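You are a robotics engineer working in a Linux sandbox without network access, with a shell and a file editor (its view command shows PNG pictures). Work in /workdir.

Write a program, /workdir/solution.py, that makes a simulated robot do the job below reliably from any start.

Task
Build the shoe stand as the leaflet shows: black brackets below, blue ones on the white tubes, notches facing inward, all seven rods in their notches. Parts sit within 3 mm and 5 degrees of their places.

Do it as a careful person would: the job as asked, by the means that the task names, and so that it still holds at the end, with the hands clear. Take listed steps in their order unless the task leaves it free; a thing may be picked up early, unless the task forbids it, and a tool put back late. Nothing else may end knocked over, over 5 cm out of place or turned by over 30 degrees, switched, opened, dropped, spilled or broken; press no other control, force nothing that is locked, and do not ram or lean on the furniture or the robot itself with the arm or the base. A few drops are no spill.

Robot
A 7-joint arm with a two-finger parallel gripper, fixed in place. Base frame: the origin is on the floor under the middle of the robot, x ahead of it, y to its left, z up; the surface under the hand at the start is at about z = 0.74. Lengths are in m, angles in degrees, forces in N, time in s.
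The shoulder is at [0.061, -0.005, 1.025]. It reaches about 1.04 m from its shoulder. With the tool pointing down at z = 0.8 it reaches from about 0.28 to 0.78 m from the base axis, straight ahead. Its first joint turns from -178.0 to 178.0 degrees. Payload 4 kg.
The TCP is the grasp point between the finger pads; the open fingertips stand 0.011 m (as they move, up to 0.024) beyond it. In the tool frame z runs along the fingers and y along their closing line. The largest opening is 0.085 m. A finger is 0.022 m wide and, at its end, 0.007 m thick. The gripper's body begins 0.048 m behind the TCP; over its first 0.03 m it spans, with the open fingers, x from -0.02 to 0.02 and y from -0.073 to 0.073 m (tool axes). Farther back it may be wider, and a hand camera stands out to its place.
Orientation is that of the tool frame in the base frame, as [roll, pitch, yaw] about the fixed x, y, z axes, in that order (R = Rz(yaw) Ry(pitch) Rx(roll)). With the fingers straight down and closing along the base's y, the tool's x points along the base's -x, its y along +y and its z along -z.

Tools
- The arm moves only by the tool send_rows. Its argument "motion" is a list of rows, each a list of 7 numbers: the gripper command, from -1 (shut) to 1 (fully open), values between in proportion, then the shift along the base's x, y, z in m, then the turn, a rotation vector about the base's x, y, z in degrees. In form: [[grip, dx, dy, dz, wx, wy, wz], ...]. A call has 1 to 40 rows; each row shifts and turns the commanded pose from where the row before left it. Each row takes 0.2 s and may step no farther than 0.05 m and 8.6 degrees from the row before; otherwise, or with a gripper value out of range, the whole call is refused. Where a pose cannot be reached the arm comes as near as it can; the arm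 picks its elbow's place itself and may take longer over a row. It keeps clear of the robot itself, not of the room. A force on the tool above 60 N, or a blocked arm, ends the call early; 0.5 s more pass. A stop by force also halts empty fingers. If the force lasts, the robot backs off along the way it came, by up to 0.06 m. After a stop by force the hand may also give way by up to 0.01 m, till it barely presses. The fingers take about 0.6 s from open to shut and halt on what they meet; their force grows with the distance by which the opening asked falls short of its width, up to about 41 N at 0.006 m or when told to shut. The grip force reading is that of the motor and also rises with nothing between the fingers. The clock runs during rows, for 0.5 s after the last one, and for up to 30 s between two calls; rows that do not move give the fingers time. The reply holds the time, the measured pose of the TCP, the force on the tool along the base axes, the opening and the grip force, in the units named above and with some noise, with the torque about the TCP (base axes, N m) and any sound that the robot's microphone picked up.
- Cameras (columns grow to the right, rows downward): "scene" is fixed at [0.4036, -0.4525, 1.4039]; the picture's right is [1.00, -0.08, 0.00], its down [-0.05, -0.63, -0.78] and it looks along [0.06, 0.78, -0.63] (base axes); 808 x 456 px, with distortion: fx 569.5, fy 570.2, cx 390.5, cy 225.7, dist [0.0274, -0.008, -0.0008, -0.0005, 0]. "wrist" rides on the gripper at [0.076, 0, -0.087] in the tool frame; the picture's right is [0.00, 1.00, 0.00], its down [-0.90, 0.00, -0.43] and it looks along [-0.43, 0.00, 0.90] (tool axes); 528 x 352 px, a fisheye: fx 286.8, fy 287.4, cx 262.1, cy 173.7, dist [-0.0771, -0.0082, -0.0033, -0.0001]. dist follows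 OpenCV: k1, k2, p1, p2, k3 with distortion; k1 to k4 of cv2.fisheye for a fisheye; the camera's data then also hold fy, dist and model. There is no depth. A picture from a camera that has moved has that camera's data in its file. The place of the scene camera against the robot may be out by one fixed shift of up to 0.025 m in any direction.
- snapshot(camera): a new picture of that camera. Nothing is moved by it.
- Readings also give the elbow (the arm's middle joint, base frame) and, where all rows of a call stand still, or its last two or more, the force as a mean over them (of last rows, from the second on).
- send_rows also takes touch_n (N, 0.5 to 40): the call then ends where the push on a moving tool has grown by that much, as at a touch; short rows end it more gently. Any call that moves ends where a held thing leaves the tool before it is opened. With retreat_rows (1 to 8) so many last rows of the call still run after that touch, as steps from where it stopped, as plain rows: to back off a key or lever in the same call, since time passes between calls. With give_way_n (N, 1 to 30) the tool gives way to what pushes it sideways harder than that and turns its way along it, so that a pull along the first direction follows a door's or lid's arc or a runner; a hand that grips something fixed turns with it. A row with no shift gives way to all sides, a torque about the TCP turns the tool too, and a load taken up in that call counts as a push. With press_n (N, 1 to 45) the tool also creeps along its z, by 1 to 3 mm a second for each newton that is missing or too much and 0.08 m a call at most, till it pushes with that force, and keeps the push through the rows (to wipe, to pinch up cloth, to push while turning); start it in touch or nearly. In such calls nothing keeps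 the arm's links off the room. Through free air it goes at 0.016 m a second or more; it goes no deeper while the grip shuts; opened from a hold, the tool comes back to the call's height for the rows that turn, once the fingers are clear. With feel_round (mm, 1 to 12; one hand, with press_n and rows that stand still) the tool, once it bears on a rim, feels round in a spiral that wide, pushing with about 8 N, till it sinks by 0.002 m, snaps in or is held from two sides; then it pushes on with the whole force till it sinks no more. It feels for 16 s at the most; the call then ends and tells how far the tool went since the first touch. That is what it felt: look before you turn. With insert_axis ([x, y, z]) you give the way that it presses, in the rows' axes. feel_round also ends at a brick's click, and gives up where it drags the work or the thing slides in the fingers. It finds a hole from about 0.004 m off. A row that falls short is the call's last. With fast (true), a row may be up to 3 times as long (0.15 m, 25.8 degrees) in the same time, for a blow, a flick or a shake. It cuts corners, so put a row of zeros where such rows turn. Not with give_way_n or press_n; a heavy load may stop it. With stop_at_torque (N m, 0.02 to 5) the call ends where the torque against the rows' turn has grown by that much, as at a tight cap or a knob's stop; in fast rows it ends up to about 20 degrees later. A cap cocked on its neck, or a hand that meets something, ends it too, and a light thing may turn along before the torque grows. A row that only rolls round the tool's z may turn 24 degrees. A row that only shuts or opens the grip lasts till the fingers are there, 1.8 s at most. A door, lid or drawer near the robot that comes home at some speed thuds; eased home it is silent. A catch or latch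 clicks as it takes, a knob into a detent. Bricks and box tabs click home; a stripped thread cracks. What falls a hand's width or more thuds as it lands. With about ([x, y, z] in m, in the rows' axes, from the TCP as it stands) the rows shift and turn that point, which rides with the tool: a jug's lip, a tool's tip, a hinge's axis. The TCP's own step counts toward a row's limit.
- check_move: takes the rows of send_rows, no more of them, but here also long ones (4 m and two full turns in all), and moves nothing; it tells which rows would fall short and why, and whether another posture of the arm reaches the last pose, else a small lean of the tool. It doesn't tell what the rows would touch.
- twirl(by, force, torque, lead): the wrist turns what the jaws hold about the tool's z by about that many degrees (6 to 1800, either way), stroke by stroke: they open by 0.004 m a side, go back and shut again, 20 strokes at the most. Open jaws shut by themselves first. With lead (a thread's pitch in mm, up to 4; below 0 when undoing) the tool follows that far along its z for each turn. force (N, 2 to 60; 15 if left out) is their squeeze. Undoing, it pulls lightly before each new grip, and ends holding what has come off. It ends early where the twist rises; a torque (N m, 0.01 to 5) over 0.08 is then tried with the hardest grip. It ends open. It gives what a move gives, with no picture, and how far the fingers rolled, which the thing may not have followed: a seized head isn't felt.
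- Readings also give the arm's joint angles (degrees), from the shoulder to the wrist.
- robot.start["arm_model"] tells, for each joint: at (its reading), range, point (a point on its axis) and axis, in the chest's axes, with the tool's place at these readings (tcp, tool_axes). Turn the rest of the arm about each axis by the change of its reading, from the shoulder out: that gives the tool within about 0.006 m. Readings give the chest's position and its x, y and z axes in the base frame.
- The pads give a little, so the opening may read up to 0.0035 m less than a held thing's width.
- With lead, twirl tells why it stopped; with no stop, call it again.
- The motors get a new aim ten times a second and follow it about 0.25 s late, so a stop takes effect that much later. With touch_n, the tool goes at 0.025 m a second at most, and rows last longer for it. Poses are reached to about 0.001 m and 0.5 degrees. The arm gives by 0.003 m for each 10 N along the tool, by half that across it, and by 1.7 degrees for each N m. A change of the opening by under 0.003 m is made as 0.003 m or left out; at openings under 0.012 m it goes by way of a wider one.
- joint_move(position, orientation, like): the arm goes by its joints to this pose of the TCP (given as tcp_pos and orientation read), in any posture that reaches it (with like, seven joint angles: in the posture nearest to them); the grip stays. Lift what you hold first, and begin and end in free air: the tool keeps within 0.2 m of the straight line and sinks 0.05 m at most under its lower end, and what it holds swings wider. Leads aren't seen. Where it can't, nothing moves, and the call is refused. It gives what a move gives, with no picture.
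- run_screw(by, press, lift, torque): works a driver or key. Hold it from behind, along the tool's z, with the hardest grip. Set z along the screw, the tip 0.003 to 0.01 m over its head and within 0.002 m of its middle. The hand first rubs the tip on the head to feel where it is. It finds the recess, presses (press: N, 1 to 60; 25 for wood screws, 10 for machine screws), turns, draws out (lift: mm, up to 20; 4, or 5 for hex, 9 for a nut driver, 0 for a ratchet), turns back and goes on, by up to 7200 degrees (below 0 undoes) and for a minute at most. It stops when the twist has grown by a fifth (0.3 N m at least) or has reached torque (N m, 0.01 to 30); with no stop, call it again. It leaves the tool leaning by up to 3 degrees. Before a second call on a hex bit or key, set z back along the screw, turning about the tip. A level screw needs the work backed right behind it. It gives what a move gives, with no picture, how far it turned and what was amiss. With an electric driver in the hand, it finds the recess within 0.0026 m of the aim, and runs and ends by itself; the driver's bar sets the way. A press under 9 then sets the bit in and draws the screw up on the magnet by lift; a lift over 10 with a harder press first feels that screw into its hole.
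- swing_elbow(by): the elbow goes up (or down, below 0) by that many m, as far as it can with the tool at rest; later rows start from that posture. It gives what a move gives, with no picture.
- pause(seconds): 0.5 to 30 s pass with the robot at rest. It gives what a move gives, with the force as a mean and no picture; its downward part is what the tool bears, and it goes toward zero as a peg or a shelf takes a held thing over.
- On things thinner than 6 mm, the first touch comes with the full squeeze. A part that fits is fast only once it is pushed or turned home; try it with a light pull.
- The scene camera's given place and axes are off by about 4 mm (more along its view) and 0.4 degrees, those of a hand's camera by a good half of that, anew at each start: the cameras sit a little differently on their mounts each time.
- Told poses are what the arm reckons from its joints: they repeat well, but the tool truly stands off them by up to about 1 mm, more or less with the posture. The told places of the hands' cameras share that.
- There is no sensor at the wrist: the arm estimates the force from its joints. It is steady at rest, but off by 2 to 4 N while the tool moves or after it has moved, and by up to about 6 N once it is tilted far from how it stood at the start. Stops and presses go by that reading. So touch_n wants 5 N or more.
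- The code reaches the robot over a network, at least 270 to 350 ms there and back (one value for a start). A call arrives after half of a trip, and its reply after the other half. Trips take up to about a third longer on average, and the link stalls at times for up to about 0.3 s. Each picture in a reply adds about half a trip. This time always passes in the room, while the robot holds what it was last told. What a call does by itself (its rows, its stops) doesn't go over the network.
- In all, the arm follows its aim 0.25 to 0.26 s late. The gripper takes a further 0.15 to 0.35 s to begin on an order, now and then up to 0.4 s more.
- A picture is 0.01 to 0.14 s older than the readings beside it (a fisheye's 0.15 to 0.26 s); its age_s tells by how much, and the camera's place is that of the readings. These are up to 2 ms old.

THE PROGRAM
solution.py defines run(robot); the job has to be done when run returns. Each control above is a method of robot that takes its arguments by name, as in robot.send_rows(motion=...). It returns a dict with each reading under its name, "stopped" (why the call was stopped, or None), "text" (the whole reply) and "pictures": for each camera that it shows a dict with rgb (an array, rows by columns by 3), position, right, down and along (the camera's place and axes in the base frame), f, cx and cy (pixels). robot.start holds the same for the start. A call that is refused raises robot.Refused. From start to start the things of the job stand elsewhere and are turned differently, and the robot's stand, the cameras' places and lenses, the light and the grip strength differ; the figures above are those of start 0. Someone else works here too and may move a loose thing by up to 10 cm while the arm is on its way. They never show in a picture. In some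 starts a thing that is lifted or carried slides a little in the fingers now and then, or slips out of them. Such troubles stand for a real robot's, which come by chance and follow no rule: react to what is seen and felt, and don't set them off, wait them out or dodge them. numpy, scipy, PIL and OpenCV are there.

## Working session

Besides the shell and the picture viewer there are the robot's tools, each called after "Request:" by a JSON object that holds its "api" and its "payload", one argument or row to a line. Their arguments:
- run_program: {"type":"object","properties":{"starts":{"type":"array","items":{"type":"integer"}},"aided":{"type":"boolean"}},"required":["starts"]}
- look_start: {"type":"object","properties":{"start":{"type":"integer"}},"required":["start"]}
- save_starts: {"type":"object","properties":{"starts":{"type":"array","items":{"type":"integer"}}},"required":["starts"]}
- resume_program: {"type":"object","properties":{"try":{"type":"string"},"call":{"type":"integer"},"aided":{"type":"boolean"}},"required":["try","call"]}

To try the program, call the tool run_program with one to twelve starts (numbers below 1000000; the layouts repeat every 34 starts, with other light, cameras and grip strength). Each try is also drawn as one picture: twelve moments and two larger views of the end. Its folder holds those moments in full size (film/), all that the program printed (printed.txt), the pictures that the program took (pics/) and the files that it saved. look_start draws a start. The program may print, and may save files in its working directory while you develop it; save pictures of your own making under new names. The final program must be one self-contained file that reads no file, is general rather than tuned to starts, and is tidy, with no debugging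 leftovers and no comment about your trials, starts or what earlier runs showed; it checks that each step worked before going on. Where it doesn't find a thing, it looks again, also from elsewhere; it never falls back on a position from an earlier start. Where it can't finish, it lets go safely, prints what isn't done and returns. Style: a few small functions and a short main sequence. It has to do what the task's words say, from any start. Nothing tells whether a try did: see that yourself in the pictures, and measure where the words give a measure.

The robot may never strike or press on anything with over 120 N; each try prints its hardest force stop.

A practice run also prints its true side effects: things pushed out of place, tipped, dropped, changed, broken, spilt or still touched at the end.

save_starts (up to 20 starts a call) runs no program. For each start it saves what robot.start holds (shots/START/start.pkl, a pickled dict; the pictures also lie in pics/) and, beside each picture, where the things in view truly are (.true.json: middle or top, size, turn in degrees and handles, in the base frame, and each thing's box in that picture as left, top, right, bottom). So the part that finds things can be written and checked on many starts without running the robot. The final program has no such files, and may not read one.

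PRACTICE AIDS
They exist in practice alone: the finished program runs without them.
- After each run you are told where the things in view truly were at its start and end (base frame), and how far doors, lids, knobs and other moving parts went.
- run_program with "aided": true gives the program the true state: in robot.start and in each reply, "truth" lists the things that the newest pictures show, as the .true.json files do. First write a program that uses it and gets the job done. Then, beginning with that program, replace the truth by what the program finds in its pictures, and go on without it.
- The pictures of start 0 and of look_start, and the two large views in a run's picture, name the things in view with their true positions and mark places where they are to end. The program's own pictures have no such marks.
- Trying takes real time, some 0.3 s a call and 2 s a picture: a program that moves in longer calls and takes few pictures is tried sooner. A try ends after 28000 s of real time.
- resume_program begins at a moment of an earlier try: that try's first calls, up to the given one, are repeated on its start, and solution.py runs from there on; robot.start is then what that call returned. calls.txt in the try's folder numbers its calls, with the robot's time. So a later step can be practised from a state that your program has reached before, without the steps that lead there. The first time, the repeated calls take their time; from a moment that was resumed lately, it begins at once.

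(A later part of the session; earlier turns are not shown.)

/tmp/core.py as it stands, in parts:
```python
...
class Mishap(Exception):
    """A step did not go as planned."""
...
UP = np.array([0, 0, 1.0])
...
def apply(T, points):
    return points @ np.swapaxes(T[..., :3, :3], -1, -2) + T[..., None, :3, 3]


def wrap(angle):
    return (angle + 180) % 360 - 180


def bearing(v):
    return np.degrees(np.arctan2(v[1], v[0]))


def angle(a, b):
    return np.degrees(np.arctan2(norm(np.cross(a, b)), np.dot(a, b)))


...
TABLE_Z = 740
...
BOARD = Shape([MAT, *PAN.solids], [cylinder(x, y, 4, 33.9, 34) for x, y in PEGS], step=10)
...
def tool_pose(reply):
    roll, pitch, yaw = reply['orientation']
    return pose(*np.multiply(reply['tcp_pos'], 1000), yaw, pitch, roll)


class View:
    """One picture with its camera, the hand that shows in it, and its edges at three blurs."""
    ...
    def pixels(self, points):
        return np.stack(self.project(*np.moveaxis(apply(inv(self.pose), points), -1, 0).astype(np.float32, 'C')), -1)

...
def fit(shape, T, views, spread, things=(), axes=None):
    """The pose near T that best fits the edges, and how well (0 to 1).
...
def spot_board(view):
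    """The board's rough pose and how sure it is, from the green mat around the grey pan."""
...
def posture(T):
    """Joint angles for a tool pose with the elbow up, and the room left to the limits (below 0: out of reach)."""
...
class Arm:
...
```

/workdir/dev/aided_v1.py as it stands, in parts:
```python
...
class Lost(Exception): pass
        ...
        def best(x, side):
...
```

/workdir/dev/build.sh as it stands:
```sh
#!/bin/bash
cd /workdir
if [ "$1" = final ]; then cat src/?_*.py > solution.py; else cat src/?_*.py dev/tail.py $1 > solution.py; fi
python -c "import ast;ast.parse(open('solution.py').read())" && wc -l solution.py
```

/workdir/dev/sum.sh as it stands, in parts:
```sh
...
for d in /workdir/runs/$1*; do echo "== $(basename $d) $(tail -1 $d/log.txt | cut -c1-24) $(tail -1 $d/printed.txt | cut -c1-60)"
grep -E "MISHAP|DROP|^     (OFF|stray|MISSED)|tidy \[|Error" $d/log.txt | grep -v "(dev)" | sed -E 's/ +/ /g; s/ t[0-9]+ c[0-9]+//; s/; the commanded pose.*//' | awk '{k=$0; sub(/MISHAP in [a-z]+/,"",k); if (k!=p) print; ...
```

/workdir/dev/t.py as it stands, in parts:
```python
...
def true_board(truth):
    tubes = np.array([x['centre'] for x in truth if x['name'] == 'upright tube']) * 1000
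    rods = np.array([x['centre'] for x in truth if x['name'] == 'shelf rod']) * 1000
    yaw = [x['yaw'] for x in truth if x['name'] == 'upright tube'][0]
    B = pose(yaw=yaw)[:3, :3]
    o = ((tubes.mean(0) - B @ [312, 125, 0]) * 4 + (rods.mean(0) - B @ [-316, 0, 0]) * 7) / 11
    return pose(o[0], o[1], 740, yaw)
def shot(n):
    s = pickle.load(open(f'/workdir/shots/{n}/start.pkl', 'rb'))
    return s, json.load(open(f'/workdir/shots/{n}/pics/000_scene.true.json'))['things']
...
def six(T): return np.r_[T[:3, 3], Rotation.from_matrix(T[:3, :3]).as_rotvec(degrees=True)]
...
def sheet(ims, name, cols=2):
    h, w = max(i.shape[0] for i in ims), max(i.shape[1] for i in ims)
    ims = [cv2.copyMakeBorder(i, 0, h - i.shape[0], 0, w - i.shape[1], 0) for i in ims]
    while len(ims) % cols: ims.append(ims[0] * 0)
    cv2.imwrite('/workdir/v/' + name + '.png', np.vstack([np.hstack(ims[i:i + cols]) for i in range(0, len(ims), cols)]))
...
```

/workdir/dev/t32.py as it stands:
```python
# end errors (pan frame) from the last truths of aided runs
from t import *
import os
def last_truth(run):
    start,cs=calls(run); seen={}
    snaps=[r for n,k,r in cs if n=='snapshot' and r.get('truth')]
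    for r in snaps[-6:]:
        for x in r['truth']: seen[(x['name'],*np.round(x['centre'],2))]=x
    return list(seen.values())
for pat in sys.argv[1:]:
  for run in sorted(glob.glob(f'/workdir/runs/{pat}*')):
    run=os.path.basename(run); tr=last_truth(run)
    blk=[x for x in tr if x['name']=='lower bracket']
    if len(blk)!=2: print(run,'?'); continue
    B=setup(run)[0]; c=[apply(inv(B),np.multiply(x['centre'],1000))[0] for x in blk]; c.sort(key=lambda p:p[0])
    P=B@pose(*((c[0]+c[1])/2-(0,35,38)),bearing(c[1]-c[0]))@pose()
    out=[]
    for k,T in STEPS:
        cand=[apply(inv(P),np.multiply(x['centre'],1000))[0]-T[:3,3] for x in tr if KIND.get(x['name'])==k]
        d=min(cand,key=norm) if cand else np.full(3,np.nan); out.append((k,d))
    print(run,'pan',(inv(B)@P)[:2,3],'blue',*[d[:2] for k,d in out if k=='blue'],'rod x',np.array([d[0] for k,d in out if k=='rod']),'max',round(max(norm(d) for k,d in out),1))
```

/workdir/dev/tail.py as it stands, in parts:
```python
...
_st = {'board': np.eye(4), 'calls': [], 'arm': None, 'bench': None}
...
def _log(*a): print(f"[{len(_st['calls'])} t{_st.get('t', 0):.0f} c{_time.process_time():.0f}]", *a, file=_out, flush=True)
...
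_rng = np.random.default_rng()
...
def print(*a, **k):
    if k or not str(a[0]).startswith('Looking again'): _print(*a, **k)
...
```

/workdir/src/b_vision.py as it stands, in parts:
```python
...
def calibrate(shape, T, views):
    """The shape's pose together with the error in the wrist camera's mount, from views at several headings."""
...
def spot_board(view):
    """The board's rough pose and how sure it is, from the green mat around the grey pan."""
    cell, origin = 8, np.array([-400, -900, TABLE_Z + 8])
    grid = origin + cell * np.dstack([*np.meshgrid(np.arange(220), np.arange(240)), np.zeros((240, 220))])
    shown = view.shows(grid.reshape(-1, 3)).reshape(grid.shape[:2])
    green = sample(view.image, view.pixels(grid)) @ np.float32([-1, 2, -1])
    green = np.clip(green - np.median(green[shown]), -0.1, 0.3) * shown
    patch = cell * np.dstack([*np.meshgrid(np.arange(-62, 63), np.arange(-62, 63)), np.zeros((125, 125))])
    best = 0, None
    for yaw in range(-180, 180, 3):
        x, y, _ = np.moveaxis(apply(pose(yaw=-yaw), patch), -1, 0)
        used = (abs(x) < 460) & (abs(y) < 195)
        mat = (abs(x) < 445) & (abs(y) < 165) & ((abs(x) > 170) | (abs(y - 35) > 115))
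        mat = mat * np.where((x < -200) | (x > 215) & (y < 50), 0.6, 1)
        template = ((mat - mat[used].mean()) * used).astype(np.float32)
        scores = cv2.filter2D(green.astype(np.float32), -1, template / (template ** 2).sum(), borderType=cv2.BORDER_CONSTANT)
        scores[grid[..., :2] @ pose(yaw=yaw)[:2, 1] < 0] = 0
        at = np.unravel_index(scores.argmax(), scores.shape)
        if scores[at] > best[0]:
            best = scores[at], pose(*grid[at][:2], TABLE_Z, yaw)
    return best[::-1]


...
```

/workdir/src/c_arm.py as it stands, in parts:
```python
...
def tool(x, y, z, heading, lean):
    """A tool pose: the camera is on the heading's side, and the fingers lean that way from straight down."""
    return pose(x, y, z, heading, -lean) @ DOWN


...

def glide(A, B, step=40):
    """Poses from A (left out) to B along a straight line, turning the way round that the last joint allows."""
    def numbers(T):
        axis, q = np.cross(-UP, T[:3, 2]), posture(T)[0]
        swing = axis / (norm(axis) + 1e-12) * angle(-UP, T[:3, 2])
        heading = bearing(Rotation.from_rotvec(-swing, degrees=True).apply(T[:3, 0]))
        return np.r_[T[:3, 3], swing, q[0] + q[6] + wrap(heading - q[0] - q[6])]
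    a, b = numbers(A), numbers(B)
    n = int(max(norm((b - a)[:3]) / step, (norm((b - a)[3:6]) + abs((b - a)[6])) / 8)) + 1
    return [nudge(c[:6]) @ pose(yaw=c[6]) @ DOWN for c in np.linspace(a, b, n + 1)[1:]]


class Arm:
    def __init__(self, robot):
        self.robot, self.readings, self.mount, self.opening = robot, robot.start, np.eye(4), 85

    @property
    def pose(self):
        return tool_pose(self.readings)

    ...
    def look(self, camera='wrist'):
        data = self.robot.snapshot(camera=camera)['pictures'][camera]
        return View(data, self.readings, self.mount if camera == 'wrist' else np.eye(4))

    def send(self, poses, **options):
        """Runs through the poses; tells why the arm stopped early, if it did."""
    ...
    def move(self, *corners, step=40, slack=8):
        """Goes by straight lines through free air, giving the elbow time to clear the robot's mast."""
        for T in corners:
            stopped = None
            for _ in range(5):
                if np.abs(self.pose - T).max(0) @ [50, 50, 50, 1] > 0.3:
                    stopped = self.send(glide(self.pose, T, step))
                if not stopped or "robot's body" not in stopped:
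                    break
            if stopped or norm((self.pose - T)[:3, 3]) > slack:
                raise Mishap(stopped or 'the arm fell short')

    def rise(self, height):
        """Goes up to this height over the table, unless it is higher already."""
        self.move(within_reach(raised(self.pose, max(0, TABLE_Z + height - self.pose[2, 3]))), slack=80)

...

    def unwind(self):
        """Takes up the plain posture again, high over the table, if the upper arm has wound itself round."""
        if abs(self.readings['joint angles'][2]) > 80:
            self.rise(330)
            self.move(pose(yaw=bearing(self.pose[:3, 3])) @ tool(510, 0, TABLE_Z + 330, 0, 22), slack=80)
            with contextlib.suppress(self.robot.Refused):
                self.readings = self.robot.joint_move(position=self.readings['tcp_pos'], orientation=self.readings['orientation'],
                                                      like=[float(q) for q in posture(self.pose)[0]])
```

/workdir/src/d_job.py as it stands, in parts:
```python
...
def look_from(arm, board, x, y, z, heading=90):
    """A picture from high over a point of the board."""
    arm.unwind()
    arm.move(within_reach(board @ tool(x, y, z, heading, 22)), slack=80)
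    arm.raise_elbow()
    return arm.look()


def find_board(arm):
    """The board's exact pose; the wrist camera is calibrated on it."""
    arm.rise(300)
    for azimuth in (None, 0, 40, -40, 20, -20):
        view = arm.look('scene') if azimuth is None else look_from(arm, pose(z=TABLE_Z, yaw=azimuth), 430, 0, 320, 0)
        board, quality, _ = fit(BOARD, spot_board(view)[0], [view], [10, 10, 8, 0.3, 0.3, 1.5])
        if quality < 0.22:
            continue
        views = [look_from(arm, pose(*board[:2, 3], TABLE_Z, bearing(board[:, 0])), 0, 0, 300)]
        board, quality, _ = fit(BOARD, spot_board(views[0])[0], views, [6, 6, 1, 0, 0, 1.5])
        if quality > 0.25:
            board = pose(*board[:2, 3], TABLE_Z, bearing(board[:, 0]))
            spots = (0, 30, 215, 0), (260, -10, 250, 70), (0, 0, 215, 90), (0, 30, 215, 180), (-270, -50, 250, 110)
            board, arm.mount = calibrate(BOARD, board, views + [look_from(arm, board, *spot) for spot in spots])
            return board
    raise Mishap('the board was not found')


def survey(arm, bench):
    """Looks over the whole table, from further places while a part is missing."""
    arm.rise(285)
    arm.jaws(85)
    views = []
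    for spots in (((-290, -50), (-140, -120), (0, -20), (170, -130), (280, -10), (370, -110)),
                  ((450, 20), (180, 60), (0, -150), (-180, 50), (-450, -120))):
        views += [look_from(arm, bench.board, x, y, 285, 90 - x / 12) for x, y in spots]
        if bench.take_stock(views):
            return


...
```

```bash
cd /workdir/dev; cat > t42.py <<'E'
from t import *
S=sorted(int(p.split('/')[-1]) for p in glob.glob('/workdir/shots/*')); qs=[]; zs=[]
for n in S:
    if n<200: continue
    s,tr=shot(n); A=tool_pose(s); q=np.array(s['joint angles']); m=np.array(posture(A)[0]); zs.append(A[2,3])
    v=View(s['pictures']['scene'],s); b,ql,_=fit(BOARD,spot_board(v)[0],[v],[10,10,8,.3,.3,1.5]); qs.append(ql)
    try: B=true_board(tr); e=norm((B-b)[:2,3]), abs(wrap(bearing(B[:,0])-bearing(b[:,0])))
    except Exception: e=(-1,-1)
    if abs(q[6]-m[6])>90 or abs(q[2])>70 or abs(q[0]-m[0])>70 or ql<0.27 or e[0]>45 or e[1]>3:
        print(n,n%34,A[:3,3].round(),round(bearing(A[:,0])),q.round(),'model q1 %.0f q7 %.0f'%(m[0],m[6]),'| board q %.2f err %.0f %.1f'%(ql,*e))
print(len(qs),'min q',min(qs),'z',min(zs),max(zs)); print(s['arm_model']['range'])
E
python t42.py
```

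```text
219 15 [ 446.  -36. 1050.] 180 [120. -44.  80.  95.  43.  94. 140.] model q1 -5 q7 -175 | board q 0.41 err 17 0.2
300 28 [ 460.    4. 1052.] -180 [-48.  45. -96.  89.  44.  95. 134.] model q1 1 q7 179 | board q 0.40 err 5 0.0
305 33 [ 425.  175. 1050.] 180 [ -1.  17. -35.  89.  10.  77. 145.] model q1 26 q7 154 | board q 0.08 err 565 44.2
306 0 [ 432.  -33. 1072.] -180 [117. -39.  79.  94.  39.  94. 142.] model q1 -5 q7 -175 | board q 0.41 err 17 0.0
313 7 [ 460.   -5. 1043.] 180 [128. -50.  75.  94.  49.  99. 130.] model q1 -1 q7 -179 | board q 0.32 err 53 0.5
314 8 [ 460.   -8. 1055.] 180 [126. -43.  82.  92.  43.  94. 137.] model q1 -1 q7 -179 | board q 0.41 err 2 0.1
331 25 [ 365.  247. 1089.] 180 [ 26.  12. -17.  86.   4.  83. 138.] model q1 39 q7 141 | board q 0.07 err 422 11.7
332 26 [420. 160. 997.] -180 [-10.  20. -45.  98.  15.  68. 141.] model q1 24 q7 156 | board q 0.08 err 425 9.0
61 min q 0.06534441 z 982.5 1090.8
[[-175.0, 175.0], [-126.0, 126.0], [-175.0, 175.0], [2.0, 145.0], [-175.0, 175.0], [-117.0, 117.0], [-175.0, 175.0]]
```

```bash
cd /workdir/dev; python - <<'E'
from t import *
ims=[]
for n in (305,331,332,313):
    s,tr=shot(n); v=View(s['pictures']['scene'],s); b,sc=spot_board(v); B=true_board(tr)
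    im=np.ascontiguousarray(s['pictures']['scene']['rgb'][:,:,::-1])
    for T,c in ((b,(0,0,255)),(B,(0,255,0))):
        P=apply(T,np.array([[-445,-165,5],[445,-165,5],[445,165,5],[-445,165,5.]])); cv2.polylines(im,[v.pixels(P).round().astype(np.int32)],True,c,1)
    cv2.putText(im,str(n),(5,20),0,.7,(0,255,255),2); ims.append(cv2.resize(im,(640,360))); print(n,six(b),sc,six(B))
sheet(ims,'scene_fail')
E
```

```text
305 [  0.  20. 740.   0.   0. -84.] 0.123609625 [364.2 470.3 740.    0.    0.  -45. ]
331 [  0.   4. 740.   0.   0. -75.] 0.11122316 [440.  75. 740.   0.   0. -90.]
332 [ -8.  52. 740.   0.   0. -78.] 0.116993174 [440.  75. 740.   0.   0. -90.]
313 [440. 276. 740.   0.   0. -45.] 0.12037209 [399.5 293.5 740.    0.    0.  -45. ]
```

View /workdir/v/scene_fail.png

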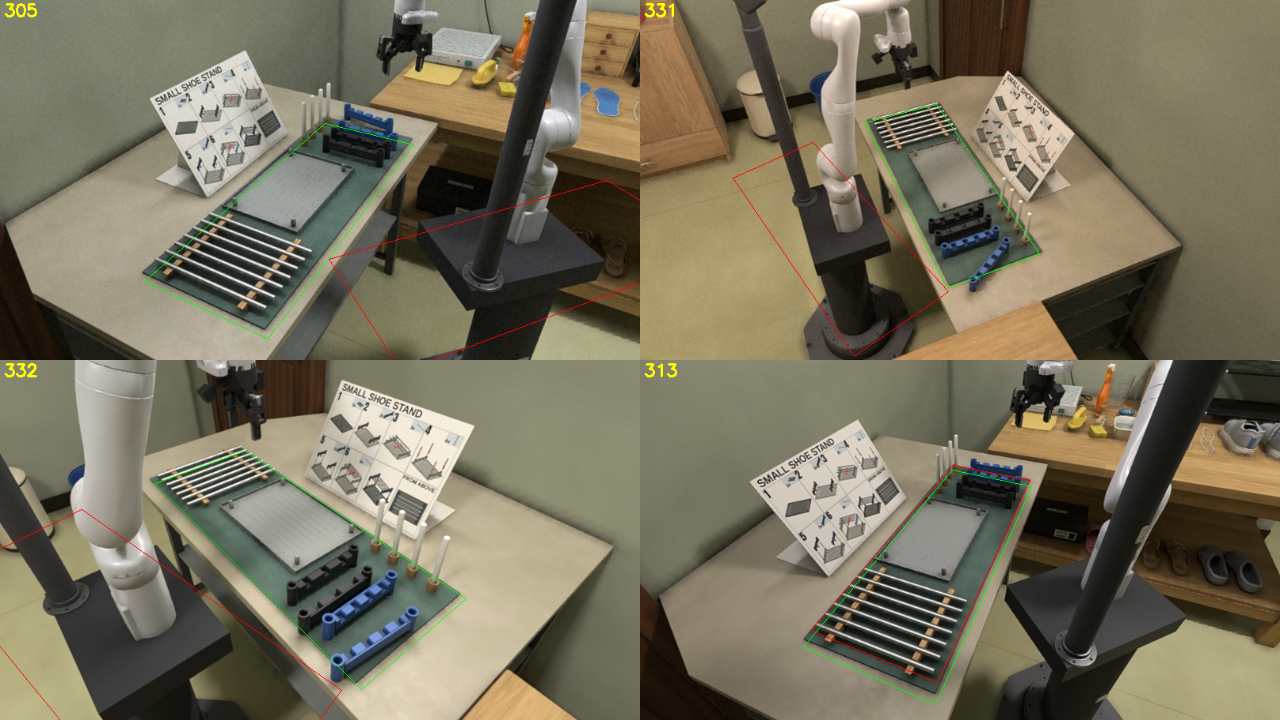

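```bash
cd /workdir; python - <<'E'
def edit(p, pairs):
    s=open(p).read()
    for a,b in pairs:
        if isinstance(a,tuple): a=s[s.index(a[0]):s.index(a[1]) if a[1] else None]
        assert s.count(a)==1,a
        s=s.replace(a,b)
    open(p,'w').write(s)
edit('src/b_vision.py',[
 ('''    """The board's rough pose and how sure it is, from the green mat around the grey pan."""''',
  '''    """The board's rough pose, from the green mat around the grey pan; it lies clear of the robot's stand."""'''),
 ("    best = 0, None\n","    best = -np.inf, None\n"),
 ("[:2, 1] < 0] = 0","[:2, 1] < 300] = -np.inf"),
 ("    return best[::-1]\n","    return best[1]\n")])
edit('src/c_arm.py',[
 (("def glide(","    n = int(max(norm((b - a)[:3])"),
'''def glide(A, B, step=40, last_joint=0):
    """Poses from A (left out) to B along a straight line, turning the way round that the last joint allows.

    That joint's reading at A is needed only where the arm is not in the plain posture."""
    def numbers(T, near):
        axis, q = np.cross(-UP, T[:3, 2]), posture(T)[0]
        swing = axis / (norm(axis) + 1e-12) * angle(-UP, T[:3, 2])
        heading = bearing(Rotation.from_rotvec(-swing, degrees=True).apply(T[:3, 0]))
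        wound = q[0] + near + wrap(q[6] - near)
        return np.r_[T[:3, 3], swing, wound + wrap(heading - wound)]
    a, b = numbers(A, last_joint), numbers(B, 0)
'''),
 ("        self.robot, self.readings, self.mount, self.opening = robot, robot.start, np.eye(4), 85\n",
  "        self.robot, self.readings, self.mount, self.opening, self.cramped = robot, robot.start, np.eye(4), 85, False\n"),
 ("                raise Mishap(stopped or 'the arm fell short')\n",
  "                self.cramped = not stopped\n                raise Mishap(stopped or 'the arm fell short')\n"),
 (("    def unwind(self):",None),
'''    def unwind(self):
        """Takes up the plain posture, high over the table, if the arm is wound round or has fallen short."""
        joints = np.array(self.readings['joint angles'])
        if self.cramped or any(abs(joints - posture(self.pose)[0])[[0, 2, 6]] > (80, 80, 180)):
            self.rise(330)
            home = pose(yaw=bearing(self.pose[:3, 3])) @ tool(510, 0, TABLE_Z + 330, 0, 22)
            self.send(glide(self.pose, home, last_joint=joints[6]))
            self.cramped = False
            with contextlib.suppress(self.robot.Refused):
                self.readings = self.robot.joint_move(
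                    position=(home[:3, 3] / 1000).tolist(), like=[float(q) for q in posture(home)[0]],
                    orientation=Rotation.from_matrix(home[:3, :3]).as_euler('xyz', degrees=True).tolist())
''')])
edit('src/d_job.py',[
 (("def find_board(arm):","def survey(arm, bench):"),
'''def board_in(view, spread, sure):
    board, quality, _ = fit(BOARD, spot_board(view), [view], spread)
    if quality < sure:
        raise Mishap('the board is not to be seen')
    return pose(*board[:2, 3], TABLE_Z, bearing(board[:, 0]))


def find_board(arm):
    """The board's exact pose; the wrist camera is calibrated on it."""
    spots = (0, 30, 215, 0), (260, -10, 250, 70), (0, 0, 215, 90), (0, 30, 215, 180), (-270, -50, 250, 110)
    for azimuth in (None, 0, 40, -40, 20, -20):
        try:
            arm.rise(300)
            view = arm.look('scene') if azimuth is None else look_from(arm, pose(z=TABLE_Z, yaw=azimuth), 430, 0, 320, 0)
            view = look_from(arm, board_in(view, [10, 10, 8, 0.3, 0.3, 1.5], 0.22), 0, 0, 300)
            board = board_in(view, [6, 6, 1, 0, 0, 1.5], 0.25)
            board, arm.mount = calibrate(BOARD, board, [view] + [look_from(arm, board, *spot) for spot in spots])
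            return board
        except Mishap as mishap:
            print(f'Looking again: {mishap}')
    raise Mishap('the board was not found')


''')])
E
cd dev; sed -i 's/spot_board(v)\[0\]/spot_board(v)/; s/if n<200: continue/if n%2!=int(sys.argv[1]): continue/; s/abs(q\[6\]-m\[6\])>90 or abs(q\[2\])>70 or abs(q\[0\]-m\[0\])>70 or //; s/; print(s\[.arm_model.\]\[.range.\])//' t42.py
python t42.py 0 > /tmp/a.txt 2>&1 & sleep 3; python t42.py 1 > /tmp/b.txt 2>&1; wait; cat /tmp/a.txt /tmp/b.txt
python - <<'E'
from t import *
for n in (219,306,313,314,300,15):
    s,_=shot(n); A=tool_pose(s); home=pose(yaw=bearing(A[:3,3]))@tool(510,0,TABLE_Z+330,0,22); P=glide(A,home,last_joint=s['joint angles'][6])
    print(n,'real q7',s['joint angles'][6],'turn',round(sum(wrap(bearing(b[:,0])-bearing(a[:,0])) for a,b in zip([A]+P,P))))
E
```

```text
40 min q 0.3238568 z 982.6 1091.6999999999998
313 7 [ 460.   -5. 1043.] 180 [128. -50.  75.  94.  49.  99. 130.] model q1 -1 q7 -179 | board q 0.32 err 53 0.5
55 min q 0.31818682 z 982.5 1090.8
219 real q7 139.6 turn -185
306 real q7 142.2 turn -184
313 real q7 129.8 turn -181
314 real q7 137.1 turn -181
300 real q7 134.1 turn -180
15 real q7 -137.0 turn 177
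```

```bash
cd /workdir; cat > dev/exp6.py <<'E'

# dev only: blank scene camera where the hand starts on the left; one move with an empty hand falls short
_look = Arm.look
def look(self, camera='wrist'):
    v = _look(self, camera)
    if camera == 'scene' and self.robot.start['tcp_pos'][1] > 0.1:
        _log('DROP scene picture'); return View({**v.data, 'rgb': v.data['rgb'] * 0 + 90}, self.readings)
    return v
Arm.look = look
_move, _at = Arm.move, [int(_rng.integers(40, 300))]
def move(self, *corners, **k):
    _move(self, *corners, **k)
    if _at and len(_st['calls']) > _at[0] and self.opening > 0 and self.pose[2, 3] > TABLE_Z + 120:
        _at.pop(); self.cramped = True; _log('DROP fake short'); raise Mishap('fake short')
Arm.move = move
E
dev/build.sh dev/exp6.py
```

```text
1277 solution.py
```

Request:
{"api": "run_program", "payload": {
  "starts": [219,306,313,314,300,305,331,11],
  "aided": true
}}

```text
start 219: the program ran to its end; ended at 653 s after 351 calls; force stops 0; side effects: none; picture: runs/030_start219/film.png
truly, at the start (base frame, m): lower bracket middle [0.51, 0.159, 0.774], turned -45.0 degrees; lower bracket middle [0.569, 0.132, 0.774], turned 135.0 degrees; shelf rod middle [0.244, 0.52, 0.762], turned 45.0 degrees; shelf rod middle [0.221, 0.542, 0.762], turned 45.0 degrees; shelf rod middle [0.199, 0.565, 0.762], turned 45.0 degrees; upright tube middle [0.649, 0.291, 0.821], turned -45.0 degrees; upright tube middle [0.689, 0.252, 0.821], turned -45.0 degrees; upright tube middle [0.728, 0.212, 0.821], turned -45.0 degrees; upright tube middle [0.768, 0.173, 0.821], turned -45.0 degrees; upper bracket middle [0.608, 0.092, 0.774], turned -45.0 degrees; upper bracket middle [0.752, 0.1, 0.774], turned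 135.0 degrees; shelf rod middle [0.176, 0.588, 0.762], turned 45.0 degrees; shelf rod middle [0.153, 0.61, 0.762], turned 45.0 degrees; shelf rod middle [0.131, 0.633, 0.762], turned 45.0 degrees; shelf rod middle [0.108, 0.655, 0.762], turned 45.0 degrees
truly, at the end (base frame, m): lower bracket middle [0.322, 0.491, 0.778], turned -45.0 degrees; lower bracket middle [0.527, 0.287, 0.778], turned 135.0 degrees; shelf rod middle [0.461, 0.425, 0.786], turned 135.0 degrees; shelf rod middle [0.424, 0.389, 0.786], turned 135.0 degrees; shelf rod middle [0.388, 0.353, 0.786], turned 135.0 degrees; upright tube middle [0.385, 0.555, 0.855], turned -15.0 degrees; upright tube middle [0.258, 0.427, 0.855], turned -15.0 degrees; upright tube middle [0.464, 0.223, 0.855], turned -45.0 degrees; upright tube middle [0.591, 0.35, 0.855], turned -15.0 degrees; upper bracket middle [0.321, 0.491, 0.932], turned -45.0 degrees; upper bracket middle [0.528, 0.286, 0.932], turned 135.0 degrees; shelf rod middle [0.467, 0.431, 0.94], turned 135.0 degrees; shelf rod middle [0.439, 0.403, 0.94], turned 135.0 degrees; shelf rod middle [0.41, 0.375, 0.94], turned 135.0 degrees; shelf rod middle [0.382, 0.347, 0.94], turned 135.0 degrees
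The shoe stand is built.

start 306: the program ran to its end; ended at 658 s after 350 calls; force stops 0; side effects: none; picture: runs/030_start306/film.png
truly, at the start (base frame, m): lower bracket middle [0.564, 0.136, 0.774], turned -45.0 degrees; lower bracket middle [0.604, 0.096, 0.774], turned 135.0 degrees; shelf rod middle [0.279, 0.484, 0.762], turned 45.0 degrees; shelf rod middle [0.257, 0.507, 0.762], turned 45.0 degrees; shelf rod middle [0.234, 0.53, 0.762], turned 45.0 degrees; upright tube middle [0.684, 0.256, 0.821], turned -45.0 degrees; upright tube middle [0.724, 0.216, 0.821], turned -45.0 degrees; upright tube middle [0.764, 0.177, 0.821], turned -45.0 degrees; upright tube middle [0.803, 0.137, 0.821], turned -45.0 degrees; upper bracket middle [0.643, 0.057, 0.774], turned -45.0 degrees; upper bracket middle [0.683, 0.017, 0.774], turned 135.0 degrees; shelf rod middle [0.211, 0.552, 0.762], turned 45.0 degrees; shelf rod middle [0.189, 0.575, 0.762], turned 45.0 degrees; shelf rod middle [0.166, 0.598, 0.762], turned 45.0 degrees; shelf rod middle [0.144, 0.62, 0.762], turned 45.0 degrees
truly, at the end (base frame, m): lower bracket middle [0.357, 0.457, 0.778], turned -45.0 degrees; lower bracket middle [0.562, 0.251, 0.778], turned 135.0 degrees; shelf rod middle [0.496, 0.39, 0.786], turned -45.0 degrees; shelf rod middle [0.46, 0.354, 0.786], turned -45.0 degrees; shelf rod middle [0.422, 0.317, 0.786], turned -45.0 degrees; upright tube middle [0.42, 0.52, 0.855], turned -15.0 degrees; upright tube middle [0.293, 0.393, 0.855], turned -15.0 degrees; upright tube middle [0.498, 0.187, 0.855], turned -15.0 degrees; upright tube middle [0.625, 0.314, 0.855], turned -15.0 degrees; upper bracket middle [0.357, 0.457, 0.932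], turned -45.0 degrees; upper bracket middle [0.562, 0.251, 0.932], turned 135.0 degrees; shelf rod middle [0.502, 0.396, 0.94], turned -45.0 degrees; shelf rod middle [0.473, 0.368, 0.94], turned -45.0 degrees; shelf rod middle [0.446, 0.339, 0.94], turned -45.0 degrees; shelf rod middle [0.418, 0.311, 0.94], turned -45.0 degrees
The shoe stand is built.

start 313: the program ran to its end; ended at 741 s after 396 calls; force stops 0; side effects: none; picture: runs/030_start313/film.png
truly, at the start (base frame, m): lower bracket middle [0.529, 0.1, 0.774], turned -45.0 degrees; lower bracket middle [0.569, 0.061, 0.774], turned 135.0 degrees; shelf rod middle [0.244, 0.449, 0.762], turned 45.0 degrees; shelf rod middle [0.221, 0.472, 0.762], turned 45.0 degrees; shelf rod middle [0.199, 0.494, 0.762], turned 45.0 degrees; upright tube middle [0.649, 0.221, 0.821], turned -45.0 degrees; upright tube middle [0.689, 0.181, 0.821], turned -45.0 degrees; upright tube middle [0.728, 0.141, 0.821], turned -45.0 degrees; upright tube middle [0.768, 0.102, 0.821], turned -45.0 degrees; upper bracket middle [0.608, 0.021, 0.774], turned -45.0 degrees; upper bracket middle [0.673, -0.025, 0.774], turned -41.0 degrees; shelf rod middle [0.176, 0.517, 0.762], turned 45.0 degrees; shelf rod middle [0.153, 0.54, 0.762], turned 45.0 degrees; shelf rod middle [0.131, 0.562, 0.762], turned 45.0 degrees; shelf rod middle [0.108, 0.585, 0.762], turned 45.0 degrees; shoe stand kit board middle [0.4, 0.293, 0.755], turned -45.0 degrees
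truly, at the end (base frame, m): lower bracket middle [0.322, 0.421, 0.778], turned -45.0 degrees; lower bracket middle [0.527, 0.217, 0.778], turned 135.0 degrees; shelf rod middle [0.461, 0.356, 0.786], turned -45.0 degrees; shelf rod middle [0.424, 0.319, 0.786], turned -45.0 degrees; shelf rod middle [0.387, 0.282, 0.786], turned -45.0 degrees; upright tube middle [0.385, 0.484, 0.855], turned -15.0 degrees; upright tube middle [0.258, 0.357, 0.855], turned -19.0 degrees; upright tube middle [0.464, 0.153, 0.855], turned -15.0 degrees; upright tube middle [0.59, 0.281, 0.855], turned -15.0 degrees; upper bracket middle [0.322, 0.42, 0.932], turned -45.0 degrees; upper bracket middle [0.527, 0.217, 0.932], turned 135.0 degrees; shelf rod middle [0.467, 0.361, 0.94], turned -45.0 degrees; shelf rod middle [0.439, 0.332, 0.94], turned -45.0 degrees; shelf rod middle [0.41, 0.305, 0.94], turned -45.0 degrees; shelf rod middle [0.382, 0.277, 0.94], turned -45.0 degrees
The shoe stand is built.

start 314: the program ran to its end; ended at 638 s after 350 calls; force stops 0; side effects: none; picture: runs/030_start314/film.png
truly, at the start (base frame, m): lower bracket middle [0.529, 0.171, 0.774], turned -45.0 degrees; lower bracket middle [0.569, 0.132, 0.774], turned 135.0 degrees; shelf rod middle [0.244, 0.52, 0.762], turned 45.0 degrees; shelf rod middle [0.221, 0.542, 0.762], turned 45.0 degrees; shelf rod middle [0.199, 0.565, 0.762], turned 45.0 degrees; upright tube middle [0.649, 0.291, 0.821], turned -45.0 degrees; upright tube middle [0.689, 0.252, 0.821], turned -45.0 degrees; upright tube middle [0.728, 0.212, 0.821], turned -45.0 degrees; upright tube middle [0.768, 0.173, 0.821], turned -45.0 degrees; upper bracket middle [0.608, 0.092, 0.774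], turned -45.0 degrees; upper bracket middle [0.704, 0.041, 0.774], turned 133.0 degrees; shelf rod middle [0.176, 0.588, 0.762], turned 45.0 degrees; shelf rod middle [0.153, 0.61, 0.762], turned 45.0 degrees; shelf rod middle [0.131, 0.633, 0.762], turned 45.0 degrees; shelf rod middle [0.108, 0.655, 0.762], turned 45.0 degrees
truly, at the end (base frame, m): lower bracket middle [0.323, 0.493, 0.778], turned -45.0 degrees; lower bracket middle [0.527, 0.288, 0.778], turned 135.0 degrees; shelf rod middle [0.461, 0.428, 0.786], turned 135.0 degrees; shelf rod middle [0.425, 0.391, 0.786], turned 135.0 degrees; shelf rod middle [0.388, 0.354, 0.786], turned 135.0 degrees; upright tube middle [0.386, 0.557, 0.855], turned -14.0 degrees; upright tube middle [0.259, 0.429, 0.855], turned -15.0 degrees; upright tube middle [0.464, 0.224, 0.855], turned -45.0 degrees; upright tube middle [0.591, 0.351, 0.855], turned -15.0 degrees; upper bracket middle [0.323, 0.493, 0.932], turned -45.0 degrees; upper bracket middle [0.528, 0.287, 0.932], turned 135.0 degrees; shelf rod middle [0.468, 0.433, 0.94], turned 135.0 degrees; shelf rod middle [0.44, 0.405, 0.94], turned 135.0 degrees; shelf rod middle [0.411, 0.377, 0.94], turned 135.0 degrees; shelf rod middle [0.383, 0.348, 0.94], turned 135.0 degrees
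The shoe stand is built.

start 300: the program ran to its end; ended at 622 s after 347 calls; force stops 0; side effects: none; picture: runs/030_start300/film.png
truly, at the start (base frame, m): lower bracket middle [0.564, 0.206, 0.774], turned -45.0 degrees; lower bracket middle [0.322, 0.319, 0.774], turned -141.0 degrees; shelf rod middle [0.279, 0.555, 0.762], turned 45.0 degrees; shelf rod middle [0.257, 0.578, 0.762], turned 45.0 degrees; shelf rod middle [0.234, 0.6, 0.762], turned 45.0 degrees; upright tube middle [0.684, 0.327, 0.821], turned -45.0 degrees; upright tube middle [0.724, 0.287, 0.821], turned -45.0 degrees; upright tube middle [0.764, 0.247, 0.821], turned -45.0 degrees; upright tube middle [0.803, 0.208, 0.821], turned -45.0 degrees; upper bracket middle [0.643, 0.127, 0.774], turned -45.0 degrees; upper bracket middle [0.683, 0.088, 0.774], turned 135.0 degrees; shelf rod middle [0.211, 0.623, 0.762], turned 45.0 degrees; shelf rod middle [0.189, 0.646, 0.762], turned 45.0 degrees; shelf rod middle [0.166, 0.668, 0.762], turned 45.0 degrees; shelf rod middle [0.144, 0.691, 0.762], turned 45.0 degrees
truly, at the end (base frame, m): lower bracket middle [0.562, 0.322, 0.778], turned 135.0 degrees; lower bracket middle [0.357, 0.527, 0.778], turned -45.0 degrees; shelf rod middle [0.496, 0.461, 0.786], turned 135.0 degrees; shelf rod middle [0.459, 0.424, 0.786], turned 135.0 degrees; shelf rod middle [0.422, 0.387, 0.786], turned 135.0 degrees; upright tube middle [0.42, 0.591, 0.855], turned -15.0 degrees; upright tube middle [0.294, 0.463, 0.855], turned -15.0 degrees; upright tube middle [0.499, 0.258, 0.855], turned -45.0 degrees; upright tube middle [0.626, 0.385, 0.855], turned -45.0 degrees; upper bracket middle [0.357, 0.527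, 0.932], turned -45.0 degrees; upper bracket middle [0.562, 0.321, 0.932], turned 135.0 degrees; shelf rod middle [0.502, 0.467, 0.94], turned 135.0 degrees; shelf rod middle [0.473, 0.439, 0.94], turned 135.0 degrees; shelf rod middle [0.444, 0.41, 0.94], turned 135.0 degrees; shelf rod middle [0.417, 0.382, 0.94], turned 135.0 degrees
The shoe stand is built.

start 305: the program ran to its end; ended at 637 s after 348 calls; force stops 0; side effects: none; picture: runs/030_start305/film.png
truly, at the start (base frame, m): lower bracket middle [0.494, 0.277, 0.774], turned -45.0 degrees; lower bracket middle [0.533, 0.238, 0.774], turned 135.0 degrees; shelf rod middle [0.209, 0.626, 0.762], turned 45.0 degrees; shelf rod middle [0.186, 0.648, 0.762], turned 45.0 degrees; shelf rod middle [0.163, 0.671, 0.762], turned 45.0 degrees; upright tube middle [0.614, 0.397, 0.821], turned -45.0 degrees; upright tube middle [0.653, 0.358, 0.821], turned -45.0 degrees; upright tube middle [0.693, 0.318, 0.821], turned -45.0 degrees; upright tube middle [0.733, 0.279, 0.821], turned -45.0 degrees; upper bracket middle [0.573, 0.198, 0.774], turned -45.0 degrees; upper bracket middle [0.683, 0.152, 0.771], turned -59.0 degrees; shelf rod middle [0.141, 0.694, 0.762], turned 45.0 degrees; shelf rod middle [0.118, 0.716, 0.762], turned 45.0 degrees; shelf rod middle [0.095, 0.739, 0.762], turned 45.0 degrees; shelf rod middle [0.073, 0.762, 0.762], turned 45.0 degrees; shoe stand kit board middle [0.364, 0.47, 0.755], turned -45.0 degrees
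truly, at the end (base frame, m): lower bracket middle [0.288, 0.598, 0.778], turned -45.0 degrees; lower bracket middle [0.492, 0.393, 0.778], turned 135.0 degrees; shelf rod middle [0.426, 0.532, 0.786], turned 135.0 degrees; shelf rod middle [0.391, 0.495, 0.786], turned 135.0 degrees; shelf rod middle [0.354, 0.458, 0.786], turned 135.0 degrees; upright tube middle [0.351, 0.661, 0.855], turned -15.0 degrees; upright tube middle [0.224, 0.534, 0.855], turned -16.0 degrees; upright tube middle [0.429, 0.329, 0.855], turned -46.0 degrees; upright tube middle [0.556, 0.456, 0.855], turned -47.0 degrees; upper bracket middle [0.288, 0.598, 0.932], turned -45.0 degrees; upper bracket middle [0.493, 0.392, 0.932], turned 135.0 degrees; shelf rod middle [0.433, 0.538, 0.94], turned 135.0 degrees; shelf rod middle [0.405, 0.509, 0.94], turned 135.0 degrees; shelf rod middle [0.377, 0.48, 0.94], turned 135.0 degrees; shelf rod middle [0.348, 0.453, 0.94], turned 135.0 degrees
The shoe stand is built.

start 331: the program ran to its end; ended at 637 s after 348 calls; force stops 0; side effects: none; picture: runs/030_start331/film.png
truly, at the start (base frame, m): lower bracket middle [0.395, -0.153, 0.774], turned -90.0 degrees; lower bracket middle [0.395, -0.209, 0.774], turned 90.0 degrees; shelf rod middle [0.44, 0.295, 0.762], turned 0.0 degrees; shelf rod middle [0.44, 0.327, 0.762], turned 0.0 degrees; shelf rod middle [0.44, 0.359, 0.762], turned 0.0 degrees; upright tube middle [0.565, -0.153, 0.821], turned -90.0 degrees; upright tube middle [0.565, -0.209, 0.821], turned -90.0 degrees; upright tube middle [0.565, -0.265, 0.821], turned -90.0 degrees; upright tube middle [0.565, -0.321, 0.821], turned -90.0 degrees; upper bracket middle [0.395, -0.265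, 0.774], turned -90.0 degrees; upper bracket middle [0.415, -0.364, 0.771], turned -61.0 degrees; shelf rod middle [0.44, 0.391, 0.762], turned 0.0 degrees; shelf rod middle [0.44, 0.423, 0.762], turned 0.0 degrees; shelf rod middle [0.44, 0.455, 0.762], turned 0.0 degrees; shelf rod middle [0.44, 0.487, 0.762], turned 0.0 degrees; shoe stand kit board middle [0.44, 0.075, 0.755], turned -90.0 degrees
truly, at the end (base frame, m): lower bracket middle [0.476, 0.22, 0.778], turned -90.0 degrees; lower bracket middle [0.475, -0.07, 0.778], turned 90.0 degrees; shelf rod middle [0.527, 0.075, 0.786], turned 90.0 degrees; shelf rod middle [0.475, 0.075, 0.786], turned 90.0 degrees; shelf rod middle [0.423, 0.075, 0.786], turned 90.0 degrees; upright tube middle [0.566, 0.22, 0.855], turned -30.0 degrees; upright tube middle [0.386, 0.22, 0.855], turned -30.0 degrees; upright tube middle [0.385, -0.069, 0.855], turned -60.0 degrees; upright tube middle [0.565, -0.07, 0.855], turned -60.0 degrees; upper bracket middle [0.476, 0.22, 0.932], turned -90.0 degrees; upper bracket middle [0.475, -0.07, 0.932], turned 90.0 degrees; shelf rod middle [0.536, 0.074, 0.94], turned 90.0 degrees; shelf rod middle [0.495, 0.074, 0.94], turned 90.0 degrees; shelf rod middle [0.456, 0.075, 0.94], turned 90.0 degrees; shelf rod middle [0.415, 0.074, 0.94], turned 90.0 degrees
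The shoe stand is built.

start 11: the program ran to its end; ended at 612 s after 346 calls; force stops 0; side effects: none; picture: runs/030_start11/film.png
truly, at the start (base frame, m): lower bracket middle [0.494, 0.206, 0.774], turned -45.0 degrees; lower bracket middle [0.518, 0.163, 0.774], turned 135.0 degrees; shelf rod middle [0.209, 0.555, 0.762], turned 45.0 degrees; shelf rod middle [0.186, 0.578, 0.762], turned 45.0 degrees; shelf rod middle [0.163, 0.6, 0.762], turned 45.0 degrees; upright tube middle [0.614, 0.327, 0.821], turned -45.0 degrees; upright tube middle [0.653, 0.287, 0.821], turned -45.0 degrees; upright tube middle [0.693, 0.247, 0.821], turned -45.0 degrees; upright tube middle [0.733, 0.208, 0.821], turned -45.0 degrees; upper bracket middle [0.573, 0.127, 0.774], turned -45.0 degrees; upper bracket middle [0.684, 0.094, 0.774], turned -40.0 degrees; shelf rod middle [0.141, 0.623, 0.762], turned 45.0 degrees; shelf rod middle [0.118, 0.646, 0.762], turned 45.0 degrees; shelf rod middle [0.095, 0.668, 0.762], turned 45.0 degrees; shelf rod middle [0.073, 0.691, 0.762], turned 45.0 degrees
truly, at the end (base frame, m): lower bracket middle [0.286, 0.527, 0.778], turned -45.0 degrees; lower bracket middle [0.491, 0.322, 0.778], turned 135.0 degrees; shelf rod middle [0.425, 0.461, 0.786], turned 135.0 degrees; shelf rod middle [0.389, 0.425, 0.786], turned 135.0 degrees; shelf rod middle [0.352, 0.387, 0.786], turned 135.0 degrees; upright tube middle [0.35, 0.59, 0.855], turned -15.0 degrees; upright tube middle [0.222, 0.463, 0.855], turned -15.0 degrees; upright tube middle [0.428, 0.258, 0.855], turned -45.0 degrees; upright tube middle [0.555, 0.385, 0.855], turned -45.0 degrees; upper bracket middle [0.286, 0.526, 0.932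], turned -45.0 degrees; upper bracket middle [0.491, 0.322, 0.932], turned 135.0 degrees; shelf rod middle [0.431, 0.467, 0.94], turned 135.0 degrees; shelf rod middle [0.403, 0.438, 0.94], turned 135.0 degrees; shelf rod middle [0.375, 0.411, 0.94], turned 135.0 degrees; shelf rod middle [0.347, 0.382, 0.94], turned 135.0 degrees
The shoe stand is built.
```

```bash
cd /workdir; for d in runs/030_*; do echo "== $d"; grep -E "joint_move|DROP|MISHAP|find_board ->|tidy \[" $d/log.txt | sed -E 's/ +/ /g; s/ t[0-9]+ c[0-9]+//; s/; the commanded.*//; s/ mount.*//' | cut -c1-90 | head -7; done; grep -E "release ->|touch_n" runs/030_start314/log.txt | sed -E 's/ +/ /g; s/ t[0-9]+ c[0-9]+//; s/; the commanded.*//' | cut -c1-140 | head -9; cd dev; python t32.py 030
```

```text
== runs/030_start11
[1] DROP scene picture
[15] find_board -> [364.4 399.9 740. -0. 0. -44.9]
[297] DROP fake short
[297] MISHAP in release fake short
[302] joint_move [51.7, 7.5, -3.6, 98.3, 4.3, 52.5, -9.3]
== runs/030_start219
[4] joint_move [-2.4, 4.4, 3.4, 101.8, -0.5, 52.0, 1.3]
[17] find_board -> [399.4 364.5 740. -0. -0. -45. ]
[70] DROP fake short
[70] MISHAP in release fake short
[76] joint_move [30.3, 5.1, 3.4, 100.9, 1.6, 52.2, -4.4]
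[339] joint_move [46.6, 6.9, -2.7, 98.9, 3.3, 52.3, -8.1]
== runs/030_start300
[4] joint_move [-1.6, 4.5, -2.2, 101.5, 0.5, 52.2, -0.3]
[16] find_board -> [434.4 398.5 740.1 -0. 0. -45. ]
[201] DROP fake short
[201] MISHAP in release fake short
[206] joint_move [35.1, 5.8, -1.6, 100.2, 2.4, 52.2, -6.0]
== runs/030_start305
[1] DROP scene picture
[16] find_board -> [364.6 470.2 739.9 -0. -0. -45. ]
[144] DROP fake short
[144] MISHAP in release fake short
[150] joint_move [68.4, 9.3, -2.2, 95.9, 4.5, 53.2, -10.4]
== runs/030_start306
[3] joint_move [-0.5, 4.2, 5.4, 102.0, -1.2, 51.7, 1.8]
[16] find_board -> [435. 326.8 739.9 -0. -0. -45.1]
[107] DROP fake short
[107] MISHAP in release fake short
[113] joint_move [42.4, 6.3, 0.9, 99.6, 2.1, 52.5, -6.3]
== runs/030_start313
[4] joint_move [-1.4, 4.4, -0.9, 101.7, 0.6, 51.8, -0.3]
[17] find_board -> [399.9 293.8 740. -0. -0. -45. ]
[70] DROP fake short
[70] MISHAP in release fake short
[76] joint_move [26.0, 4.6, 7.3, 101.4, -0.2, 52.0, -1.6]
[330] MISHAP in place stopped in row 8: the held thing left the tool
[345] tidy ['rod']
== runs/030_start314
[4] joint_move [4.5, 4.3, 6.4, 101.8, -0.8, 52.0, 0.9]
[17] find_board -> [399.9 364.4 740. -0. -0. -45. ]
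[127] DROP fake short
[127] MISHAP in release fake short
[133] joint_move [49.1, 6.7, 0.1, 99.3, 2.8, 52.1, -7.5]
== runs/030_start331
[1] DROP scene picture
[15] find_board -> [440.7 74.5 740. -0. -0. -90.1]
[283] joint_move [3.3, 4.5, -6.4, 101.7, 1.5, 51.6, -2.4]
[299] DROP fake short
[299] MISHAP in release fake short
[304] joint_move [9.9, 4.4, -1.2, 101.8, 1.0, 51.5, -2.2]
[38] rows 12 ['touch_n'] [227.9 -45.9 47.5] F [0.6, 0.1, 0.0] w 0.0328 
[46] rows 18 ['touch_n'] [-145.1 35.7 51.9] F [0.9, 0.3, 0.9] w 0.0208 stopped in row 16: touch
[51] release -> black [-145.5 36.3 38. ] rpy[ 0. -0. -0.1] pan [-0.6 0.9 0. ] rpy[ 0. -0. -0.1] undone 14
[58] rows 12 ['touch_n'] [283.3 -46.6 46.9] F [0.3, 0.3, 0.6] w 0.0332 
[66] rows 18 ['touch_n'] [143.7 34.9 51. ] F [-0.6, -1.1, -0.4] w 0.0208 stopped in row 16: touch
[71] release -> black [144.5 35.6 38. ] rpy[ -0. 0. 179.9] pan [-0.6 0.9 0. ] rpy[ 0. -0. -0.1] undone 13
[78] rows 12 ['touch_n'] [-219.5 2.1 35.4] F [-0.2, -0.8, 0.8] w 0.024 
[85] rows 18 ['touch_n'] [-3.6 88. 59.1] F [-0.4, -1.1, 0.8] w 0.012 stopped in row 17: touch
[90] release -> rod [-0.6 87.9 46. ] ax[-0.1 90. ] pan [-0.6 0.9 0. ] rpy[ 0. -0. -0.1] undone 12
030_start11 pan [-0.3 -0.6] blue [ 0.7 -0.7] [-0.1 -0. ] rod x [-0.1 -0.1  0.6 -0.1  0.6 -0.1  0.6] max 1.0
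030_start219 pan [0.4 0.1] blue [-0.2 -0.7] [ 1.1 -0. ] rod x [ 0.6 -0.3 -0.4  0.6  0.5 -0.3 -0.4] max 1.1
030_start300 pan [-0.6  1.1] blue [0. 0.] [ 0.7 -0.7] rod x [ 0.   0.   0.   0.  -0.7 -0.7  0. ] max 1.4
030_start305 pan [0.1 0.9] blue [ 0.3 -0. ] [0.9 0. ] rod x [-0.6  1.   1.1  0.1  0.9  1.7  0.4] max 1.7
030_start306 pan [-2.   1.6] blue [-0.3 -0. ] [ 0.3 -0. ] rod x [ 0.2  0.3 -0.2  0.2 -0.4  1.1  1.2] max 1.2
030_start313 pan [-0.4  0.2] blue [ 1.2 -0.7] [-0.3 -0. ] rod x [-0.1 -0.3 -0.4  0.6  1.2 -0.3 -0.4] max 1.4
030_start314 pan [-0.7  1.2] blue [ 0.3 -0. ] [0.9 0. ] rod x [-1.3 -0.4 -0.3  0.1  0.2 -0.4  0.4] max 1.3
030_start331 pan [-0.6 -0.2] blue [-0.1 -0. ] [-0.1 -0. ] rod x [-0.2 -0.1  0.1  0.7  0.9  0.   1.1] max 1.3
```

```bash
cd /workdir; dev/build.sh final; cp solution.py dev/final_031.py; grep -cE "dev only|pickle|truth|_log" solution.py
```

```text
1163 solution.py
0
```

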